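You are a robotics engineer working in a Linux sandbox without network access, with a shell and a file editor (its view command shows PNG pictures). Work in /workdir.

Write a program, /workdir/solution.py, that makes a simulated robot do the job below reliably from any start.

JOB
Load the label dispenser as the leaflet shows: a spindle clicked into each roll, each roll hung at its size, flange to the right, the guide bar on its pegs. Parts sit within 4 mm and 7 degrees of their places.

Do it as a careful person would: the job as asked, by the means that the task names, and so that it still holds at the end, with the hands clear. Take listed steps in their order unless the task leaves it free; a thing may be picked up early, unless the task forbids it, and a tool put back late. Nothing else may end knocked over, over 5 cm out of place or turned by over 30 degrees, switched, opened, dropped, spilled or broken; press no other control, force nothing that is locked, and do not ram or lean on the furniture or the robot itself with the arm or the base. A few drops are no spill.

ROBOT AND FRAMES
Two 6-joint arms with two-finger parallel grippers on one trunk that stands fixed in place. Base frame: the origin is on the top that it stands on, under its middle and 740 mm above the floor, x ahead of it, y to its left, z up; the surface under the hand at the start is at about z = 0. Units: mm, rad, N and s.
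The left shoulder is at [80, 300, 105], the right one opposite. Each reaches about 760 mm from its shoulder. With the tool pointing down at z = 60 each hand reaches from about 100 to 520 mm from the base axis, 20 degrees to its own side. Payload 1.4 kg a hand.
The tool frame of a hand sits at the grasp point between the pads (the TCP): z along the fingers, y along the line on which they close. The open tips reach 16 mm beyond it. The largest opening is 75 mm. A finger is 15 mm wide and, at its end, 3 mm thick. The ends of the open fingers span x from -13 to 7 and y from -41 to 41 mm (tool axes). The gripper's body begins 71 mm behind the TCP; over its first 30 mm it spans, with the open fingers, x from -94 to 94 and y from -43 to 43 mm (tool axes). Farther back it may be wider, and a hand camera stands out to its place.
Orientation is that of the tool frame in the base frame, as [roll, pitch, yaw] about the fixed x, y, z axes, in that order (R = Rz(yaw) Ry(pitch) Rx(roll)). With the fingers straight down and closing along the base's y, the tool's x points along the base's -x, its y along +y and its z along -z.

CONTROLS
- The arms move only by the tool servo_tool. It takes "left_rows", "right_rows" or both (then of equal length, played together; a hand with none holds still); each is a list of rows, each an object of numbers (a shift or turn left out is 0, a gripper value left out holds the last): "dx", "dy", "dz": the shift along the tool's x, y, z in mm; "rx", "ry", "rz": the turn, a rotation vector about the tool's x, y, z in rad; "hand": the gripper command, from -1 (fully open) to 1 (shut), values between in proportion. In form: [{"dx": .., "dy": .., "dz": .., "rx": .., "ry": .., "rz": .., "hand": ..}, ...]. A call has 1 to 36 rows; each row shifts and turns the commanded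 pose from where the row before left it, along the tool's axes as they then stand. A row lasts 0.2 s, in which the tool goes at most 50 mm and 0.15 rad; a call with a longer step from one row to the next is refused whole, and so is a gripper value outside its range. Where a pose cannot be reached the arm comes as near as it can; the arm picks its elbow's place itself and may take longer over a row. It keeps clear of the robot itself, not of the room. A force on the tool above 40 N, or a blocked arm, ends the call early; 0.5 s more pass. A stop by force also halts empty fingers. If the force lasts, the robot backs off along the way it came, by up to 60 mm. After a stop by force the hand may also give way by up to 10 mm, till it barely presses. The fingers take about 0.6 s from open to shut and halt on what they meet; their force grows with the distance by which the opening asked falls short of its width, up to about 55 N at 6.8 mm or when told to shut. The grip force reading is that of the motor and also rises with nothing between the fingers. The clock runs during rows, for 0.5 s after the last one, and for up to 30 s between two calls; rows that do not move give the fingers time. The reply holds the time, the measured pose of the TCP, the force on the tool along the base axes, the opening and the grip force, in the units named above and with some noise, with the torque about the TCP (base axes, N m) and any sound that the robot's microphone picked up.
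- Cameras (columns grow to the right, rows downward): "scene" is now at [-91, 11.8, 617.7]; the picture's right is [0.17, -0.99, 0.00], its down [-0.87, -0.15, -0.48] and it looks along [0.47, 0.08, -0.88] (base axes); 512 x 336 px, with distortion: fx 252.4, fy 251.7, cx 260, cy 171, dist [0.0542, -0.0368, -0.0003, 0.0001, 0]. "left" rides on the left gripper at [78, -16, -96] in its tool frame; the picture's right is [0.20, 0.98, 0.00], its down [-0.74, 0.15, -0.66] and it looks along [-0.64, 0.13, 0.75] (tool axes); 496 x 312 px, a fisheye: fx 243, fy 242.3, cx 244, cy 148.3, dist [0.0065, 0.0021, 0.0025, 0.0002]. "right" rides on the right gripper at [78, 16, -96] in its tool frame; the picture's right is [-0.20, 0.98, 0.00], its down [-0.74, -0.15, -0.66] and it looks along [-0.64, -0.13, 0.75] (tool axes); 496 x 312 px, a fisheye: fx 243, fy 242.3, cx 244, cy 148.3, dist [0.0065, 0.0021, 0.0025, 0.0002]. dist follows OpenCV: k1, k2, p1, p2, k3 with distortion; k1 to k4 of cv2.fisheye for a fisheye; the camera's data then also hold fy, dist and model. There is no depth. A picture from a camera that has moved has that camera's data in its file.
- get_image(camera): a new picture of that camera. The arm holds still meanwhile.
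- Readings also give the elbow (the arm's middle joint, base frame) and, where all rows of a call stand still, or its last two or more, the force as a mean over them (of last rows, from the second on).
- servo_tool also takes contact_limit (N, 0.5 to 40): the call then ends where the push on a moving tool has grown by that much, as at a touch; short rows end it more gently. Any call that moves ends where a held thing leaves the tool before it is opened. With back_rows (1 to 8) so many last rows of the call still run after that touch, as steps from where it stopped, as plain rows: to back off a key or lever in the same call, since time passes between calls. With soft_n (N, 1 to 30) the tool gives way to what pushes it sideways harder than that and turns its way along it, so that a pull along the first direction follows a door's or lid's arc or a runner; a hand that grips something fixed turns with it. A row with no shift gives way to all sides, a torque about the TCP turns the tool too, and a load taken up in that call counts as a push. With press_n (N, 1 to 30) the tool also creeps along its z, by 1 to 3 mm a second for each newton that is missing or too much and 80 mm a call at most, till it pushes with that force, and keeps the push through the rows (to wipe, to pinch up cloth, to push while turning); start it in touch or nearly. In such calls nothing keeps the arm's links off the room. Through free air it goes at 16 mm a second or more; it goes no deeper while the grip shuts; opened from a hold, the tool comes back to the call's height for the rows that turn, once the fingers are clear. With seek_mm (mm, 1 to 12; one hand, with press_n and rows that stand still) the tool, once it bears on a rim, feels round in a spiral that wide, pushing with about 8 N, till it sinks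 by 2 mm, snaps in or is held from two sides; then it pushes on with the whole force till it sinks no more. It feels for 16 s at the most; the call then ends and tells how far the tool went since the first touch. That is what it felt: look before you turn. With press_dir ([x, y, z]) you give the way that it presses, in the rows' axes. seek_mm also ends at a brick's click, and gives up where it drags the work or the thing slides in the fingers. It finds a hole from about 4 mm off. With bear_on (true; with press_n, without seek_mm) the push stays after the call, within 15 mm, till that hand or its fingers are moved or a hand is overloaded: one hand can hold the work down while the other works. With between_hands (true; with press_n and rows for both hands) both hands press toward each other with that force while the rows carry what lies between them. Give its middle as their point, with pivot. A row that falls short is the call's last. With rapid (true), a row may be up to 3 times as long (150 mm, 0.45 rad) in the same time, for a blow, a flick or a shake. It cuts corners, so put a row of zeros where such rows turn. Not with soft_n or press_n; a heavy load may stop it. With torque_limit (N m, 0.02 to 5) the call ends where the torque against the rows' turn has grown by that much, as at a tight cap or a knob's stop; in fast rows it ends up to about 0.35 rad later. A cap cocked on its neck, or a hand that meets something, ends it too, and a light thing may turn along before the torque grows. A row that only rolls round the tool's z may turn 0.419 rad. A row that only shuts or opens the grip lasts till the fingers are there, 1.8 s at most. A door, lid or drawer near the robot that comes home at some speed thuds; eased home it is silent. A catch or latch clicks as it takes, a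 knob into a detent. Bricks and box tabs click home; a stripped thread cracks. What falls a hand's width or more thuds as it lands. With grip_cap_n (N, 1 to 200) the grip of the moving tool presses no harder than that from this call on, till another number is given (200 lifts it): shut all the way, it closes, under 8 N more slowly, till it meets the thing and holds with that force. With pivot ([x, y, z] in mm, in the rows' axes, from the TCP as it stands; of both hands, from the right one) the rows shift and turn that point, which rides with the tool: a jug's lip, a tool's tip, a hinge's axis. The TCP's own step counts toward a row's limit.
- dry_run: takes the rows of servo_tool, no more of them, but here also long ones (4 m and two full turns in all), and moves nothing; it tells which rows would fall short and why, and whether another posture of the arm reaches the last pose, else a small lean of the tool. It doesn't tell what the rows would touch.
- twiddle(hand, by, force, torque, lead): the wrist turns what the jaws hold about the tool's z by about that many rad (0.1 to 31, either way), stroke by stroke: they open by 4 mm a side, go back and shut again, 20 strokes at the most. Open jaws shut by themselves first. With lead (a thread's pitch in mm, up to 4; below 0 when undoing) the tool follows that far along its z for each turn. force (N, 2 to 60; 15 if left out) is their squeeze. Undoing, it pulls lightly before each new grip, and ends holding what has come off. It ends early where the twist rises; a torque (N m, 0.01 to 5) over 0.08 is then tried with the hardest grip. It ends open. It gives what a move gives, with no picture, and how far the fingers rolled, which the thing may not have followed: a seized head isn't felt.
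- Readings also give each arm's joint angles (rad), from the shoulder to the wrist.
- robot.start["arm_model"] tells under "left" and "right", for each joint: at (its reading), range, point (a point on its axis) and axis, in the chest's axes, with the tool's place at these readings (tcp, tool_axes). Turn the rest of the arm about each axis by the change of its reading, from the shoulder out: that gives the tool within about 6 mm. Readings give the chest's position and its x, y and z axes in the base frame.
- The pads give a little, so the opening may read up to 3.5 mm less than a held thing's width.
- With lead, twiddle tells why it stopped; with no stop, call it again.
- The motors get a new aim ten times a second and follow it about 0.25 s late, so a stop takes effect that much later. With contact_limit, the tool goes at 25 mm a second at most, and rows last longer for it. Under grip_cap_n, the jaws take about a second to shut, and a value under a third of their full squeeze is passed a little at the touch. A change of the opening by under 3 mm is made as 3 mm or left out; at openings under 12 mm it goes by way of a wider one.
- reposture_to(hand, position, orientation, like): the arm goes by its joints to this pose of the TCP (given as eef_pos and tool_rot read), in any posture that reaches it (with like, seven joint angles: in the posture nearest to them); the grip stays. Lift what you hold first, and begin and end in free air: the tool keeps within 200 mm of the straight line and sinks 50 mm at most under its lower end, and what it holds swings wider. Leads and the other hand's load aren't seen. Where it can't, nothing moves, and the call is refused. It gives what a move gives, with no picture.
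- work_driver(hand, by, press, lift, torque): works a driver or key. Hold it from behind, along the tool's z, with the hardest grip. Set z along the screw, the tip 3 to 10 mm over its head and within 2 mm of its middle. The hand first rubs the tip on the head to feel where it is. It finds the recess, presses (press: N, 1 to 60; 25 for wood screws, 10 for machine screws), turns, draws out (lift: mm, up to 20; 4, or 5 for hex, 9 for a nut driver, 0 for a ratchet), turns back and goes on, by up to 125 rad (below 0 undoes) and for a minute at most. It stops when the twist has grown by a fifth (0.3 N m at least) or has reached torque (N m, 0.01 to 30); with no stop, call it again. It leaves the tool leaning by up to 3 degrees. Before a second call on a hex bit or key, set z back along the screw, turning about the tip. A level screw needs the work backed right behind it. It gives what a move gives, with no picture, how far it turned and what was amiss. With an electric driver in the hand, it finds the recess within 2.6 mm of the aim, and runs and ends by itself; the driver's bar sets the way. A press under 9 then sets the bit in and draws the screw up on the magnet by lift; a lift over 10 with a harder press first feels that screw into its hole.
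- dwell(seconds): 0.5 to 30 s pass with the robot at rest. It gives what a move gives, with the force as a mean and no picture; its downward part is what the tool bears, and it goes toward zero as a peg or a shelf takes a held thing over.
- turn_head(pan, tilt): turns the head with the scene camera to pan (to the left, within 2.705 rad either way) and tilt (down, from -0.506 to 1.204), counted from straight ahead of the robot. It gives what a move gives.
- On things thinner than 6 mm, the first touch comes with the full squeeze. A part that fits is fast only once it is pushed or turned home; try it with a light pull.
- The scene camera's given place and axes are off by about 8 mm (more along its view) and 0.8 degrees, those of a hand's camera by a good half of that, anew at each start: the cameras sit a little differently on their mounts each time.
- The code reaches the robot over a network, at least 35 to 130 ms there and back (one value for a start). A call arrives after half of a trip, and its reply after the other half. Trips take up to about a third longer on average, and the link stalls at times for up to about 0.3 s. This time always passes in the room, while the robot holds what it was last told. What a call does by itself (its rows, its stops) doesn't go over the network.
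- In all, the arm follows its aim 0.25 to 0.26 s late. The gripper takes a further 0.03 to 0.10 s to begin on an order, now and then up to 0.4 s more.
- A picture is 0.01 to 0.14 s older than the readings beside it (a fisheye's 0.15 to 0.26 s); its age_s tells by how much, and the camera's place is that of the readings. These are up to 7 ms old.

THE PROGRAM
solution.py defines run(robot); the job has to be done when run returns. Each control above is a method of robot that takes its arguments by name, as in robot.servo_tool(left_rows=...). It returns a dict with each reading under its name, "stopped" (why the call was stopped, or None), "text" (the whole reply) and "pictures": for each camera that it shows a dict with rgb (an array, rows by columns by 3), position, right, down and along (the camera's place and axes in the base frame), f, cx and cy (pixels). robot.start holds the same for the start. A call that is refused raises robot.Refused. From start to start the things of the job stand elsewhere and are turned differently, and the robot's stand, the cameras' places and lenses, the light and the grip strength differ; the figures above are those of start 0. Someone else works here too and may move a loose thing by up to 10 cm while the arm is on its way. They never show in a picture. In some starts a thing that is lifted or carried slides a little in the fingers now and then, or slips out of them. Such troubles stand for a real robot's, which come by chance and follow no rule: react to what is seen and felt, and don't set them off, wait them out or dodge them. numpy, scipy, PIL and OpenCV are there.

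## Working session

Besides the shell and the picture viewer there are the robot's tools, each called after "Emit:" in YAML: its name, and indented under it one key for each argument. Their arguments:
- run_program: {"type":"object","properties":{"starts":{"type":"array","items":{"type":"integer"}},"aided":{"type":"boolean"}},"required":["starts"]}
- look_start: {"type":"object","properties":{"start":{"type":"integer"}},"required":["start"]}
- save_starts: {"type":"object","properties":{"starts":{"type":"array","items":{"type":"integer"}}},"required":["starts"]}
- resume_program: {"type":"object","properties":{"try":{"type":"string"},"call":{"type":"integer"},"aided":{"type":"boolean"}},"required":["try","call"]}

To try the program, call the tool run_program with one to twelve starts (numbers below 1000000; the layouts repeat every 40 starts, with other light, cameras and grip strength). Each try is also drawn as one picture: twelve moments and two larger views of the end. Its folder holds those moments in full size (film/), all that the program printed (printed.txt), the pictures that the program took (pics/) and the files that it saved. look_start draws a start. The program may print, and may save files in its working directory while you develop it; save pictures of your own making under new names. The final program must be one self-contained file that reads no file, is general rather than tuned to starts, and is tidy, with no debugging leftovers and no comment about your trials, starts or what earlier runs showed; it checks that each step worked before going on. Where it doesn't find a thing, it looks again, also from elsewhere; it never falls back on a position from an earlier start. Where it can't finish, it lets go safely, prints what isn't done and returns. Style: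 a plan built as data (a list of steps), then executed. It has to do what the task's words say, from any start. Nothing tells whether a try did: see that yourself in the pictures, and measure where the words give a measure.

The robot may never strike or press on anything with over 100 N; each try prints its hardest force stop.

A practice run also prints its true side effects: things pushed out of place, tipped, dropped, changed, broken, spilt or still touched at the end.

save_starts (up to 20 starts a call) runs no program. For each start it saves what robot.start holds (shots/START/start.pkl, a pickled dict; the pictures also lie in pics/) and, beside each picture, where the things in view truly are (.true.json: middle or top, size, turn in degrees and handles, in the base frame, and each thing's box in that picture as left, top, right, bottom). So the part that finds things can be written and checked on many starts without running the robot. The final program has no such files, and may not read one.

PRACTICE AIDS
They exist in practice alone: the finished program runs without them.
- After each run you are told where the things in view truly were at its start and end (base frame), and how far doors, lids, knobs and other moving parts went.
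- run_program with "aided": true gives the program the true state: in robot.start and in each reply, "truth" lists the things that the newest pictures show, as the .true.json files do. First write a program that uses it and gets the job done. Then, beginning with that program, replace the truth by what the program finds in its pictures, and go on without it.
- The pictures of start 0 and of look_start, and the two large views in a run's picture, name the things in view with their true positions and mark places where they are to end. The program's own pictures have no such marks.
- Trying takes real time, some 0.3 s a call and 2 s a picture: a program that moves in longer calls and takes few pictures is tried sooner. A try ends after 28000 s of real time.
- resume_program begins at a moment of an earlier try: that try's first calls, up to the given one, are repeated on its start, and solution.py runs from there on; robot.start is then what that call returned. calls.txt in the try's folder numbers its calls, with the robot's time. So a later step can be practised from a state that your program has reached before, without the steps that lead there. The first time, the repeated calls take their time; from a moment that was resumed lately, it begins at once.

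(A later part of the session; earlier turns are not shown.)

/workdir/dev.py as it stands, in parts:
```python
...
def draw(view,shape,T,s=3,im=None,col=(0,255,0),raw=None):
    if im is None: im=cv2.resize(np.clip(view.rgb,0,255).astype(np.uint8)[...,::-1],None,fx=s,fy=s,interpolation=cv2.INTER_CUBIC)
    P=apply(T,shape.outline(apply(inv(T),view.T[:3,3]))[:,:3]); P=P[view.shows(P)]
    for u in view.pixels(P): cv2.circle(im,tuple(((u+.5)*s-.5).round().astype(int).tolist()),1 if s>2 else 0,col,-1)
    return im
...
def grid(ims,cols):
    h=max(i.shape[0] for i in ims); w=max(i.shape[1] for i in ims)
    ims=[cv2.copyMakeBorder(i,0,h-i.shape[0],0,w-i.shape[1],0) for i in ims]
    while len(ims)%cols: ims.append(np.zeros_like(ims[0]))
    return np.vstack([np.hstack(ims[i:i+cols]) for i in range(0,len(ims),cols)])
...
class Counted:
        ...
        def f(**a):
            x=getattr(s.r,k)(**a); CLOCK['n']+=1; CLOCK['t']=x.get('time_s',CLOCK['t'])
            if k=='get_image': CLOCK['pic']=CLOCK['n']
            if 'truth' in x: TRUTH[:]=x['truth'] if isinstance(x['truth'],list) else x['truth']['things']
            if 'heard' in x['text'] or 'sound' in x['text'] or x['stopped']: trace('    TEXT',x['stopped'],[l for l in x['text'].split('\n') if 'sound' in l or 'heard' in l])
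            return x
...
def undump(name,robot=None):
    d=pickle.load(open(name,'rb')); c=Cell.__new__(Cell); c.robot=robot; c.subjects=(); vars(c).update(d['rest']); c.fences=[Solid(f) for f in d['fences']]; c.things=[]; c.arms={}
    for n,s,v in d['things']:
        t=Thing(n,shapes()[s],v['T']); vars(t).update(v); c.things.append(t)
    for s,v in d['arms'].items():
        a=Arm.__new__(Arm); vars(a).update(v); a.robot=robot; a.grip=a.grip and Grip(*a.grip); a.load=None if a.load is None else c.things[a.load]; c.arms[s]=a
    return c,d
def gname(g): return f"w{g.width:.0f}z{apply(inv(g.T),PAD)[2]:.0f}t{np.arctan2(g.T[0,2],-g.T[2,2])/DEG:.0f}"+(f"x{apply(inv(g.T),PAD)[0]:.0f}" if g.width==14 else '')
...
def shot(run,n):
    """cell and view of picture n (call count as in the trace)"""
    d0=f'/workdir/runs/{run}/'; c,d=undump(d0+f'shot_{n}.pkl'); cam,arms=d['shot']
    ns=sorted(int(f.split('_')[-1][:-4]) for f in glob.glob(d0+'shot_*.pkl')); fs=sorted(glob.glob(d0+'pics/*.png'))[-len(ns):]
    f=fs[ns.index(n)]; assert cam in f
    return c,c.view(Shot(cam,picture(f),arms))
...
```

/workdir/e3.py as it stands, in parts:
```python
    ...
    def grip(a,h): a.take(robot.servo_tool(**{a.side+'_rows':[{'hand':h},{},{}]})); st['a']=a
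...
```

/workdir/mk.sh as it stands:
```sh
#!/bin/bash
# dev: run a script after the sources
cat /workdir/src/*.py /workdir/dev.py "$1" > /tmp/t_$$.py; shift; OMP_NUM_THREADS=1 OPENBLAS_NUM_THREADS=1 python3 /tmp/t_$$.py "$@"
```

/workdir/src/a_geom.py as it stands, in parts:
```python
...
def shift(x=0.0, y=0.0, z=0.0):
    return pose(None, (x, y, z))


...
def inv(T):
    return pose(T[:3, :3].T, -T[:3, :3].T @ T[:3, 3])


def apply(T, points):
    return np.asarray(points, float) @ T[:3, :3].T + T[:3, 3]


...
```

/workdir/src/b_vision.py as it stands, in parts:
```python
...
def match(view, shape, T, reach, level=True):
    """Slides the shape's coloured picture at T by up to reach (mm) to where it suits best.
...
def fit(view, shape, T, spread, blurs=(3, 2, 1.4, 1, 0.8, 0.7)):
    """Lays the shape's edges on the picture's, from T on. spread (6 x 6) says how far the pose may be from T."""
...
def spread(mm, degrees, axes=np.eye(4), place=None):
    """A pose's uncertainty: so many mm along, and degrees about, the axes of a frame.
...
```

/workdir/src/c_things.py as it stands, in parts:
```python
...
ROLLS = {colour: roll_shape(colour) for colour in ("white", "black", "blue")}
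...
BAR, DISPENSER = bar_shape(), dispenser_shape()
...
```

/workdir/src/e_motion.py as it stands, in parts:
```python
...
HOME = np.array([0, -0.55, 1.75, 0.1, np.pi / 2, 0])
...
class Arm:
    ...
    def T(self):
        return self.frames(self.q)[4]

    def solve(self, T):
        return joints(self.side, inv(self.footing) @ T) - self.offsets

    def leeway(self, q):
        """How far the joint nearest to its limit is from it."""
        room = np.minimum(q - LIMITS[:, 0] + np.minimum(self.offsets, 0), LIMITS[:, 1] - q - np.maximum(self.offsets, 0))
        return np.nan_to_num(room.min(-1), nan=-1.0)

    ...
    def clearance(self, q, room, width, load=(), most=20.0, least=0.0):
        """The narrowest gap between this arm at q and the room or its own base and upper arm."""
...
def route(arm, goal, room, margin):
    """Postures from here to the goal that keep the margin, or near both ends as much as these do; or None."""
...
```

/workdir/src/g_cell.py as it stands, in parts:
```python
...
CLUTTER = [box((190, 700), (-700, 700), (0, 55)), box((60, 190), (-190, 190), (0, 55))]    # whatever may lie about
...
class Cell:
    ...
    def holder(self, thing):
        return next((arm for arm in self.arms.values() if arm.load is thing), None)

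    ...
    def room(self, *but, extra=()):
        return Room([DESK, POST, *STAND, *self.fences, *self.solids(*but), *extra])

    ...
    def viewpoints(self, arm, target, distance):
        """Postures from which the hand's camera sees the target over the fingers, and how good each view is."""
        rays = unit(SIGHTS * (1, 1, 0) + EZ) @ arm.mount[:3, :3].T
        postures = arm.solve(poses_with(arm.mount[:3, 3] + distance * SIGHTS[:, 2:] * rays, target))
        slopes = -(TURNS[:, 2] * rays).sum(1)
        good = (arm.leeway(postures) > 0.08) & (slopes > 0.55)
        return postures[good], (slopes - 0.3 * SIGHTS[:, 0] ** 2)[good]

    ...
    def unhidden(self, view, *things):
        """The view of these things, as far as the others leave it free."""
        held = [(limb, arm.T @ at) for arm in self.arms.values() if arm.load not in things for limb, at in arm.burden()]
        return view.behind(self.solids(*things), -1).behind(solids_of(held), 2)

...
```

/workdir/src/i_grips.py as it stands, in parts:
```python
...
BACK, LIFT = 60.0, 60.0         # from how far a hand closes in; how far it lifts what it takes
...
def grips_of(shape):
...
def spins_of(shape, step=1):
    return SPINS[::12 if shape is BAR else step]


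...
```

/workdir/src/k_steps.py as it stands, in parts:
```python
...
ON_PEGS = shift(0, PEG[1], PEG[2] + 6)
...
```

```bash
cd /workdir && grep -v -e glide runs/023_start10/trace.txt | grep -B3 -A12 "== put the guide" | head -30| cut -c1-140; cat > t1.py <<'E'
c,_=undump('runs/023_start6/cell_507.pkl')
th=c['guide bar']; arm=c.holder(th); g=arm.grip; room=c.room(th); D=c['dispenser']
for r in ROLLS: print(apply(inv(D.T),c[r+' roll'].T[:3,3]), (inv(D.T)@c[r+' roll'].T)[:3,2])
for gg in (g,[x for x in grips_of(BAR) if gname(x)=='w14z3t0x108'][0]):
    poses = D.T@ON_PEGS @ spins_of(BAR) @ inv(gg.T)
    paths = [poses, poses @ shift(0, 0, -25), poses @ shift(0, 0, -BACK), shift(0, 0, 25) @ poses, shift(0, 0, LIFT) @ poses]
    P = arm.solve(np.array(paths)); lw=arm.leeway(P)
    for k in range(2):
        print(k,lw[:,k].round(2),[round(arm.clearance(P[s%5,k],room,w,(),8,-99),1) if lw[s%5,k]>0 else -99 for s,w in enumerate([gg.release]*3+[gg.width]*3)])
ims=[]
for run,n,name in (('023_start1',163,'white roll'),('023_start1',180,'white roll'),('023_start1',188,'white roll'),('023_start6',277,'black roll')):
    c,v=shot(run,n); t=c[name]; a=c.holder(t); T=a.T@a.grip.T if a else t.T
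    ims.append(draw(c.unhidden(v,t),t.shape,T,1)); w=c.unhidden(v,t); print(match(w,t.shape,T,3,False)[1],fit(w,t.shape,T,spread(2.5,1.5))[1:3])
cv2.imwrite('v/a.png',grid(ims,2))
E
./mk.sh t1.py; grep -v -e glide runs/023_start9/trace.txt | grep -B2 "TROUBLE the blue" | cut -c1-130
```

```text
[724s c413 p405]    lower [ 0.01 -0.12 -1.2 ] [ 0.2 -0.4  0.8]
[730s c417 p417]   sight dispenser 0.78 [318.22 -79.92   0.99] 0 err [-2.2 -1.9  1. ] t0
[730s c417 p417]   sight blue roll 0.66 [ 318.75 -152.19   51.89] 90 err [-2.3 -2.2 -0.1] t90
[730s c417 p417] == put the guide bar on its pegs
[733s c420 p420]   sight guide bar 0.84 [188.71 -27.49   5.71] 0 err [-2.3 -0.5 -0.3] t0
[733s c420 p420] == put the guide bar on its pegs
[733s c420 p420] guide bar take R w14z3t0x108 tilt0 c3.0
[741s c424 p424]   sight guide bar 0.91 [188.88 -27.84   5.56] 0 err [-2.1 -0.8 -0.4] t0
[747s c428 p424]   shut right 13.2
[752s c432 p432]   in hand 0.9 [-0.36  0.   -1.    0.93  0.51  0.1 ] err [-2.7 -1.   0.3] t0
[752s c432 p432] == put the guide bar on its pegs
[752s c432 p432] guide bar put R w14z3t-1x108 tilt1 c2.8
[759s c435 p435]   in hand 0.9 [-1.   -0.16  2.67  0.59 -0.88  0.09] err [ 0.1 -4.  -4.2] t1
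[759s c435 p435]   sight dispenser 0.63 [320.06 -80.78  -0.46] 0 err [-0.5 -2.7 -0.5] t0
[762s c438 p438]   in hand 0.91 [ 0.03 -0.07 -0.33  0.33  0.29 -0.04] err [-0.  -3.9 -3.2] t1
[762s c438 p438]   sight dispenser 0.69 [319.64 -80.55  -0.23] 0 err [-0.9 -2.5 -0.2] t0
[768s c442 p438]    lower [-1.35  0.12  4.23] [ 0.2 -0.2  1.4]
[770s c443 p438]    lower [-0.54 -0.49 -1.75] [ 0.6 -0.6  0.8]
[774s c444 p438]    swept (0, np.float64(0.11869714051849367)) [-0.81 -1.51  8.28]
[776s c445 p438]    swept (1.6, np.float64(0.5099438405205369)) [-0.61 -0.32  6.69]
[781s c446 p438]    swept (-1.6, np.float64(-0.40404719370515113)) [-1.43 -0.77  7.43]
[784s c448 p438]    lower [-1.22 -0.69 -1.99] [-0.8 -0.1  0.8]
[788s c452 p452]   sight dispenser 0.63 [320.05 -81.26  -0.13] 0 err [-0.5 -3.1 -0.1] t0
[-72.3   -0.13  52.59] [ 1.    0.01 -0.02]
[-1.26 -0.01 50.89] [ 1.    0.   -0.01]
[70.87 -0.02 50.54] [1.   0.01 0.  ]
0 [0.26 0.17 0.02 0.17 0.02] [np.float64(4.1), np.float64(7.3), 8, 8, 8, np.float64(3.5)]
1 [-0.02 -0.02 -0.02 -0.02 -0.02] [-99, -99, -99, -99, -99, -99]
0 [0.27 0.17 0.03 0.17 0.03] [np.float64(3.0), 8, 8, 8, 8, np.float64(1.8)]
1 [0.   0.   0.01 0.   0.01] [np.float64(3.0), 8, 8, 8, 8, np.float64(1.8)]
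0.18584027886390686 (0.7833360930830702, 0.9790575916230366)
0.35771724581718445 (0.7658410585871682, 0.9739583333333334)
0.08949659019708633 (0.7500220785973986, 0.8688524590163934)
0.23644565045833588 (0.80633625500203, 1.0)
[756s c452 p452]   sight loading block 0.82 [307.14 248.64   1.8 ] 0 err [-1.8 -0.3  1.8] t0
[756s c452 p452]   sight blue roll 0.42 [309.97 245.45  30.3 ] 1 err [-1.   0.5  2.3] t0
[756s c452 p452] TROUBLE the blue roll is not where it was
--
[796s c474 p474]   sight loading block 0.82 [307.15 248.71   1.93] 0 err [-1.8 -0.3  1.9] t0
[796s c474 p474]   sight blue roll 0.43 [310.08 245.1   29.62] 2 err [-0.9  0.1  1.6] t0
[796s c474 p474] TROUBLE the blue roll is not where it was
--
[838s c495 p495]   sight loading block 0.81 [307.15 249.     1.65] 0 err [-1.8  0.   1.7] t0
[838s c495 p495]   sight blue roll 0.43 [310.03 245.56  29.67] 1 err [-1.   0.6  1.7] t0
[838s c495 p495] TROUBLE the blue roll is not where it was
```

View /workdir/v/a.png

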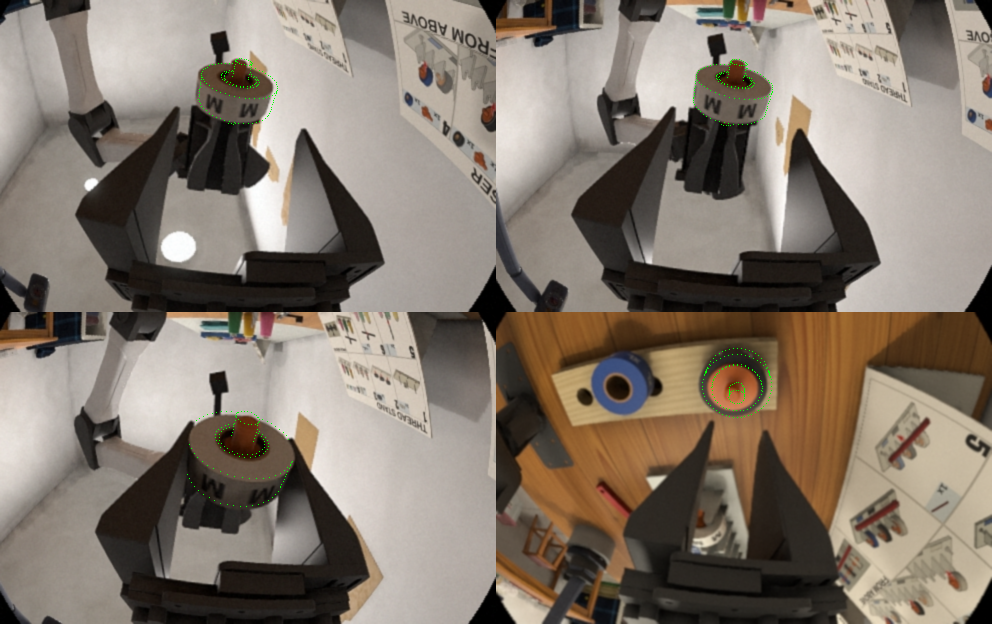

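```bash
cd /workdir && grep -v -e glide runs/023_start10/trace.txt | awk '/c452 /{f=1} f' | head -24| cut -c1-140;  grep -v -e glide -e lower -e circle runs/023_start10/trace.txt | awk '/c500 /{f=1} f' | grep -v "sight [slg]" | cut -c1-140 | tail -36; cat > t1.py <<'E'
c,_=undump('runs/023_start2/shot_36.pkl'); arm=c.arms['right']; room=c.room(extra=CLUTTER); print(arm.q,arm.width)
print([arm.clearance(arm.q+(HOME-arm.q)*f,room,75,(),80,-99) for f in np.linspace(0,1,11)])
P,w=c.viewpoints(arm,apply(c["dispenser"].T,(0,-10,30)),255); print(len(P))
cl=np.array([arm.clearance(q,room,75,(),46,25) for q in P]); print((cl>45).sum(),(cl>25).sum())
for q in P[cl>45][:5]: t0=time.time(); print(q,route(arm,q,room,45) is not None,route(arm,q,room,25) is not None,time.time()-t0)
print([(f.corners.min(0).round().tolist()) for f in c.fences][::3])
E
./mk.sh t1.py
```

```text
[788s c452 p452]   sight dispenser 0.63 [320.05 -81.26  -0.13] 0 err [-0.5 -3.1 -0.1] t0
[788s c452 p452]   sight guide bar 0.9 [279.78 -80.29  20.01] 0 err [-0.2 -3.3 -1. ] t0
[788s c452 p452] == check the work, with the hands clear
[795s c455 p455]   sight dispenser 0.6 [318.95 -78.36   0.12] 0 err [-1.6 -0.4  0.1] t0
[795s c455 p455]   sight loading block 0.88 [243.53 197.12   0.06] 0 
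[795s c455 p455]   sight spindle block 0.77 [ 308.11 -251.05   -0.16] 0 
[801s c458 p458]   sight dispenser 0.71 [319.01 -78.1    0.01] 0 err [-1.5 -0.1  0. ] t0
[801s c458 p458]   sight guide bar 0.89 [278.91 -77.3   20.08] 0 err [-1.1 -0.3 -0.9] t0
[801s c458 p458]   sight white roll 0.6 [318.26  -5.17  52.44] 98 err [-1.7 -0.2  0.4] t90
[801s c458 p458]   sight black roll 0.64 [319.66 -77.9   51.12] 88 err [-0.3  0.1 -0.9] t90
[801s c458 p458]   sight blue roll 0.67 [ 320.11 -151.19   50.31] 90 err [-0.9 -1.2 -1.7] t90
[806s c459 p458] == hang roll M at its size
[806s c459 p458] white roll take L w56z1t-120 tilt22 c1.1
[813s c463 p463]   sight dispenser 0.71 [318.5  -79.33   0.11] 0 err [-2.1 -1.2  0.1] t0
[813s c463 p463]   sight white roll 0.77 [318.39  -6.58  51.39] 90 err [-1.6 -1.6 -0.6] t90
[822s c469 p463]   shut left 54.0
[827s c473 p473]   in hand 0.84 [ 0.57  0.62 -0.98 -0.11  1.7  -0.19] err [1.1 0.2 0.1] t91
[827s c473 p473] == hang roll M at its size
[827s c473 p473] white roll put L w56z3t-122 tilt32 c1.2
[828s c475 p475]   in hand 0.83 [ 0.07  0.   -0.1  -0.03 -0.02 -0.04] err [0.1 0.3 0.4] t91
[828s c475 p475]   sight dispenser 0.76 [321.19 -77.8    0.66] 0 err [0.6 0.3 0.6] t0
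[832s c478 p478]   in hand 0.83 [-0.01 -0.18  0.21  0.38  0.45  0.61] err [0.4 0.2 0.1] t89
[832s c478 p478]   sight dispenser 0.75 [321.4  -77.3    0.85] 0 err [0.8 0.8 0.8] t0
[839s c484 p478]    lower [-0.59  0.31 32.89] [0.5 0.6 1.7]
[992s c573 p573]   sight white roll 0.8 [321.24  -5.75  51.61] 90 err [ 0.2  0.2 -0.4] t90
[992s c573 p573] == check the work, with the hands clear
[998s c576 p576]   sight dispenser 0.68 [319.56 -78.38   0.01] 0 err [-1.  -0.3 -0. ] t0
[1004s c579 p579]   sight dispenser 0.7 [318.82 -78.03  -0.14] 0 err [-1.7 -0.  -0.2] t0
[1004s c579 p579]   sight white roll 0.5 [319.12  -5.5   51.27] 90 err [-1.9  0.5 -0.7] t90
[1004s c579 p579]   sight black roll 0.65 [319.5  -77.78  51.  ] 89 err [-1.5  0.2 -1. ] t90
[1004s c579 p579]   sight blue roll 0.74 [ 320.85 -152.47   47.6 ] 89 err [-0.2 -2.5 -4.4] t90
[1008s c580 p579] == hang roll XL at its size
[1008s c580 p579] blue roll take R w56z3t90 tilt1 c1.3
[1016s c584 p584]   sight dispenser 0.64 [319.41 -79.18  -0.01] 0 err [-1.1 -1.1 -0. ] t0
[1016s c584 p584]   sight blue roll 0.64 [ 319.72 -150.49   50.19] 90 err [-1.3 -0.5 -1.8] t90
[1022s c588 p584]   shut right 54.2
[1027s c592 p592]   in hand 0.79 [ 0.75  0.3  -2.38  0.    0.11  0.56] err [-0.4 -1.7 -0.2] t90
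[1027s c592 p592] == hang roll XL at its size
[1027s c592 p592] blue roll put R w56z2t90 tilt0 c0.9
[1028s c594 p594]   in hand 0.79 [ 0.29  0.02 -0.34  0.   -0.07  0.07] err [-0.4 -2.2  0.2] t90
[1028s c594 p594]   sight dispenser 0.73 [319.93 -80.24   0.16] 0 err [-0.5 -2.3  0.2] t0
[1031s c597 p597]   in hand 0.79 [ 0.1   0.02 -0.16  0.   -0.03 -0.03] err [ 0.1 -2.2  0.2] t91
[1031s c597 p597]   sight dispenser 0.73 [320.29 -80.25   0.09] 0 err [-0.2 -2.1  0.1] t0
[1046s c609 p609]   sight dispenser 0.67 [320.23 -80.72   0.06] 0 err [-0.3 -2.5  0. ] t0
[1046s c609 p609]   sight blue roll 0.64 [ 319.25 -152.62   51.93] 90 err [-0.7 -2.6 -0.1] t90
[1046s c609 p609] == check the work, with the hands clear
[1053s c612 p612]   sight dispenser 0.69 [319.62 -78.43   0.1 ] 0 err [-0.9 -0.3  0.1] t0
[1059s c615 p615]   sight dispenser 0.72 [318.89 -78.4    0.14] 0 err [-1.6 -0.5  0.1] t0
[1059s c615 p615]   sight white roll 0.0 [318.93  -6.01  51.73] 91 err [-2.1 -0.  -0.3] t90
[1059s c615 p615]   sight black roll 0.66 [320.11 -78.5   50.68] 90 err [-0.9 -0.5 -1.3] t90
[1059s c615 p615]   sight blue roll 0.61 [ 319.26 -151.28   51.12] 90 err [-0.7 -1.3 -0.9] t90
[1064s c616 p615] == hang roll M at its size
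[1070s c619 p619]   sight dispenser 0.7 [318.49 -77.86   0.04] 0 err [-1.9  0.1  0.1] t0
[1070s c619 p619]   sight white roll 0.7 [318.32  -6.21  51.54] 90 err [-2.7 -0.2 -0.5] t90
[1070s c619 p619] == check the work, with the hands clear
[1077s c622 p622]   sight dispenser 0.61 [319.24 -78.33  -0.1 ] 0 err [-1.3 -0.2 -0.1] t0
[1083s c625 p625]   sight dispenser 0.67 [318.24 -78.18   0.39] 0 err [-2.2 -0.2  0.4] t0
[1083s c625 p625]   sight white roll 0.67 [317.8   -5.53  51.95] 91 err [-3.2  0.5 -0. ] t90
[1083s c625 p625]   sight black roll 0.55 [319.09 -77.23  50.4 ] 90 err [-1.9  0.8 -1.6] t90
[1083s c625 p625]   sight blue roll 0.7 [ 318.51 -150.56   51.45] 90 err [-1.5 -0.6 -0.6] t90
[0.94 0.49 1.04 1.4  1.54 1.89] 74.9
[np.float64(47.0101320646867), np.float64(51.51364601581923), np.float64(55.913873146866976), np.float64(60.16304150297054), np.float64(64.21501912938015), np.float64(66.49408163376737), np.float64(64.49544941869318), np.float64(62.25259081207881), np.float64(59.78985586152868), np.float64(57.13398174659844), np.float64(56.0)]
208
54 112
[ 1.2  -0.28  2.34 -0.01  1.67 -1.73] True True 0.04556465148925781
[0.87 0.33 1.21 1.34 1.35 1.74] True True 0.0036165714263916016
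[0.59 0.19 1.63 0.84 0.79 0.29] True True 0.019924163818359375
[0.74 0.43 1.31 1.44 1.23 1.39] True True 0.00728917121887207
[ 1.24  0.2   1.83  0.32  2.17 -1.01] True True 0.056717872619628906
[[701.0, -900.0, 0.0], [580.0, -676.0, 0.0], [484.0, -604.0, 0.0], [484.0, -532.0, 0.0], [484.0, -460.0, 0.0], [484.0, -388.0, 0.0], [484.0, -316.0, 0.0], [484.0, -244.0, 0.0], [476.0, -76.0, 0.0], [472.0, -4.0, 0.0], [472.0, 68.0, 0.0], [472.0, 140.0, 0.0], [472.0, 212.0, 0.0], [472.0, 284.0, 0.0], [472.0, 356.0, 0.0], [608.0, 428.0, 0.0]]
```

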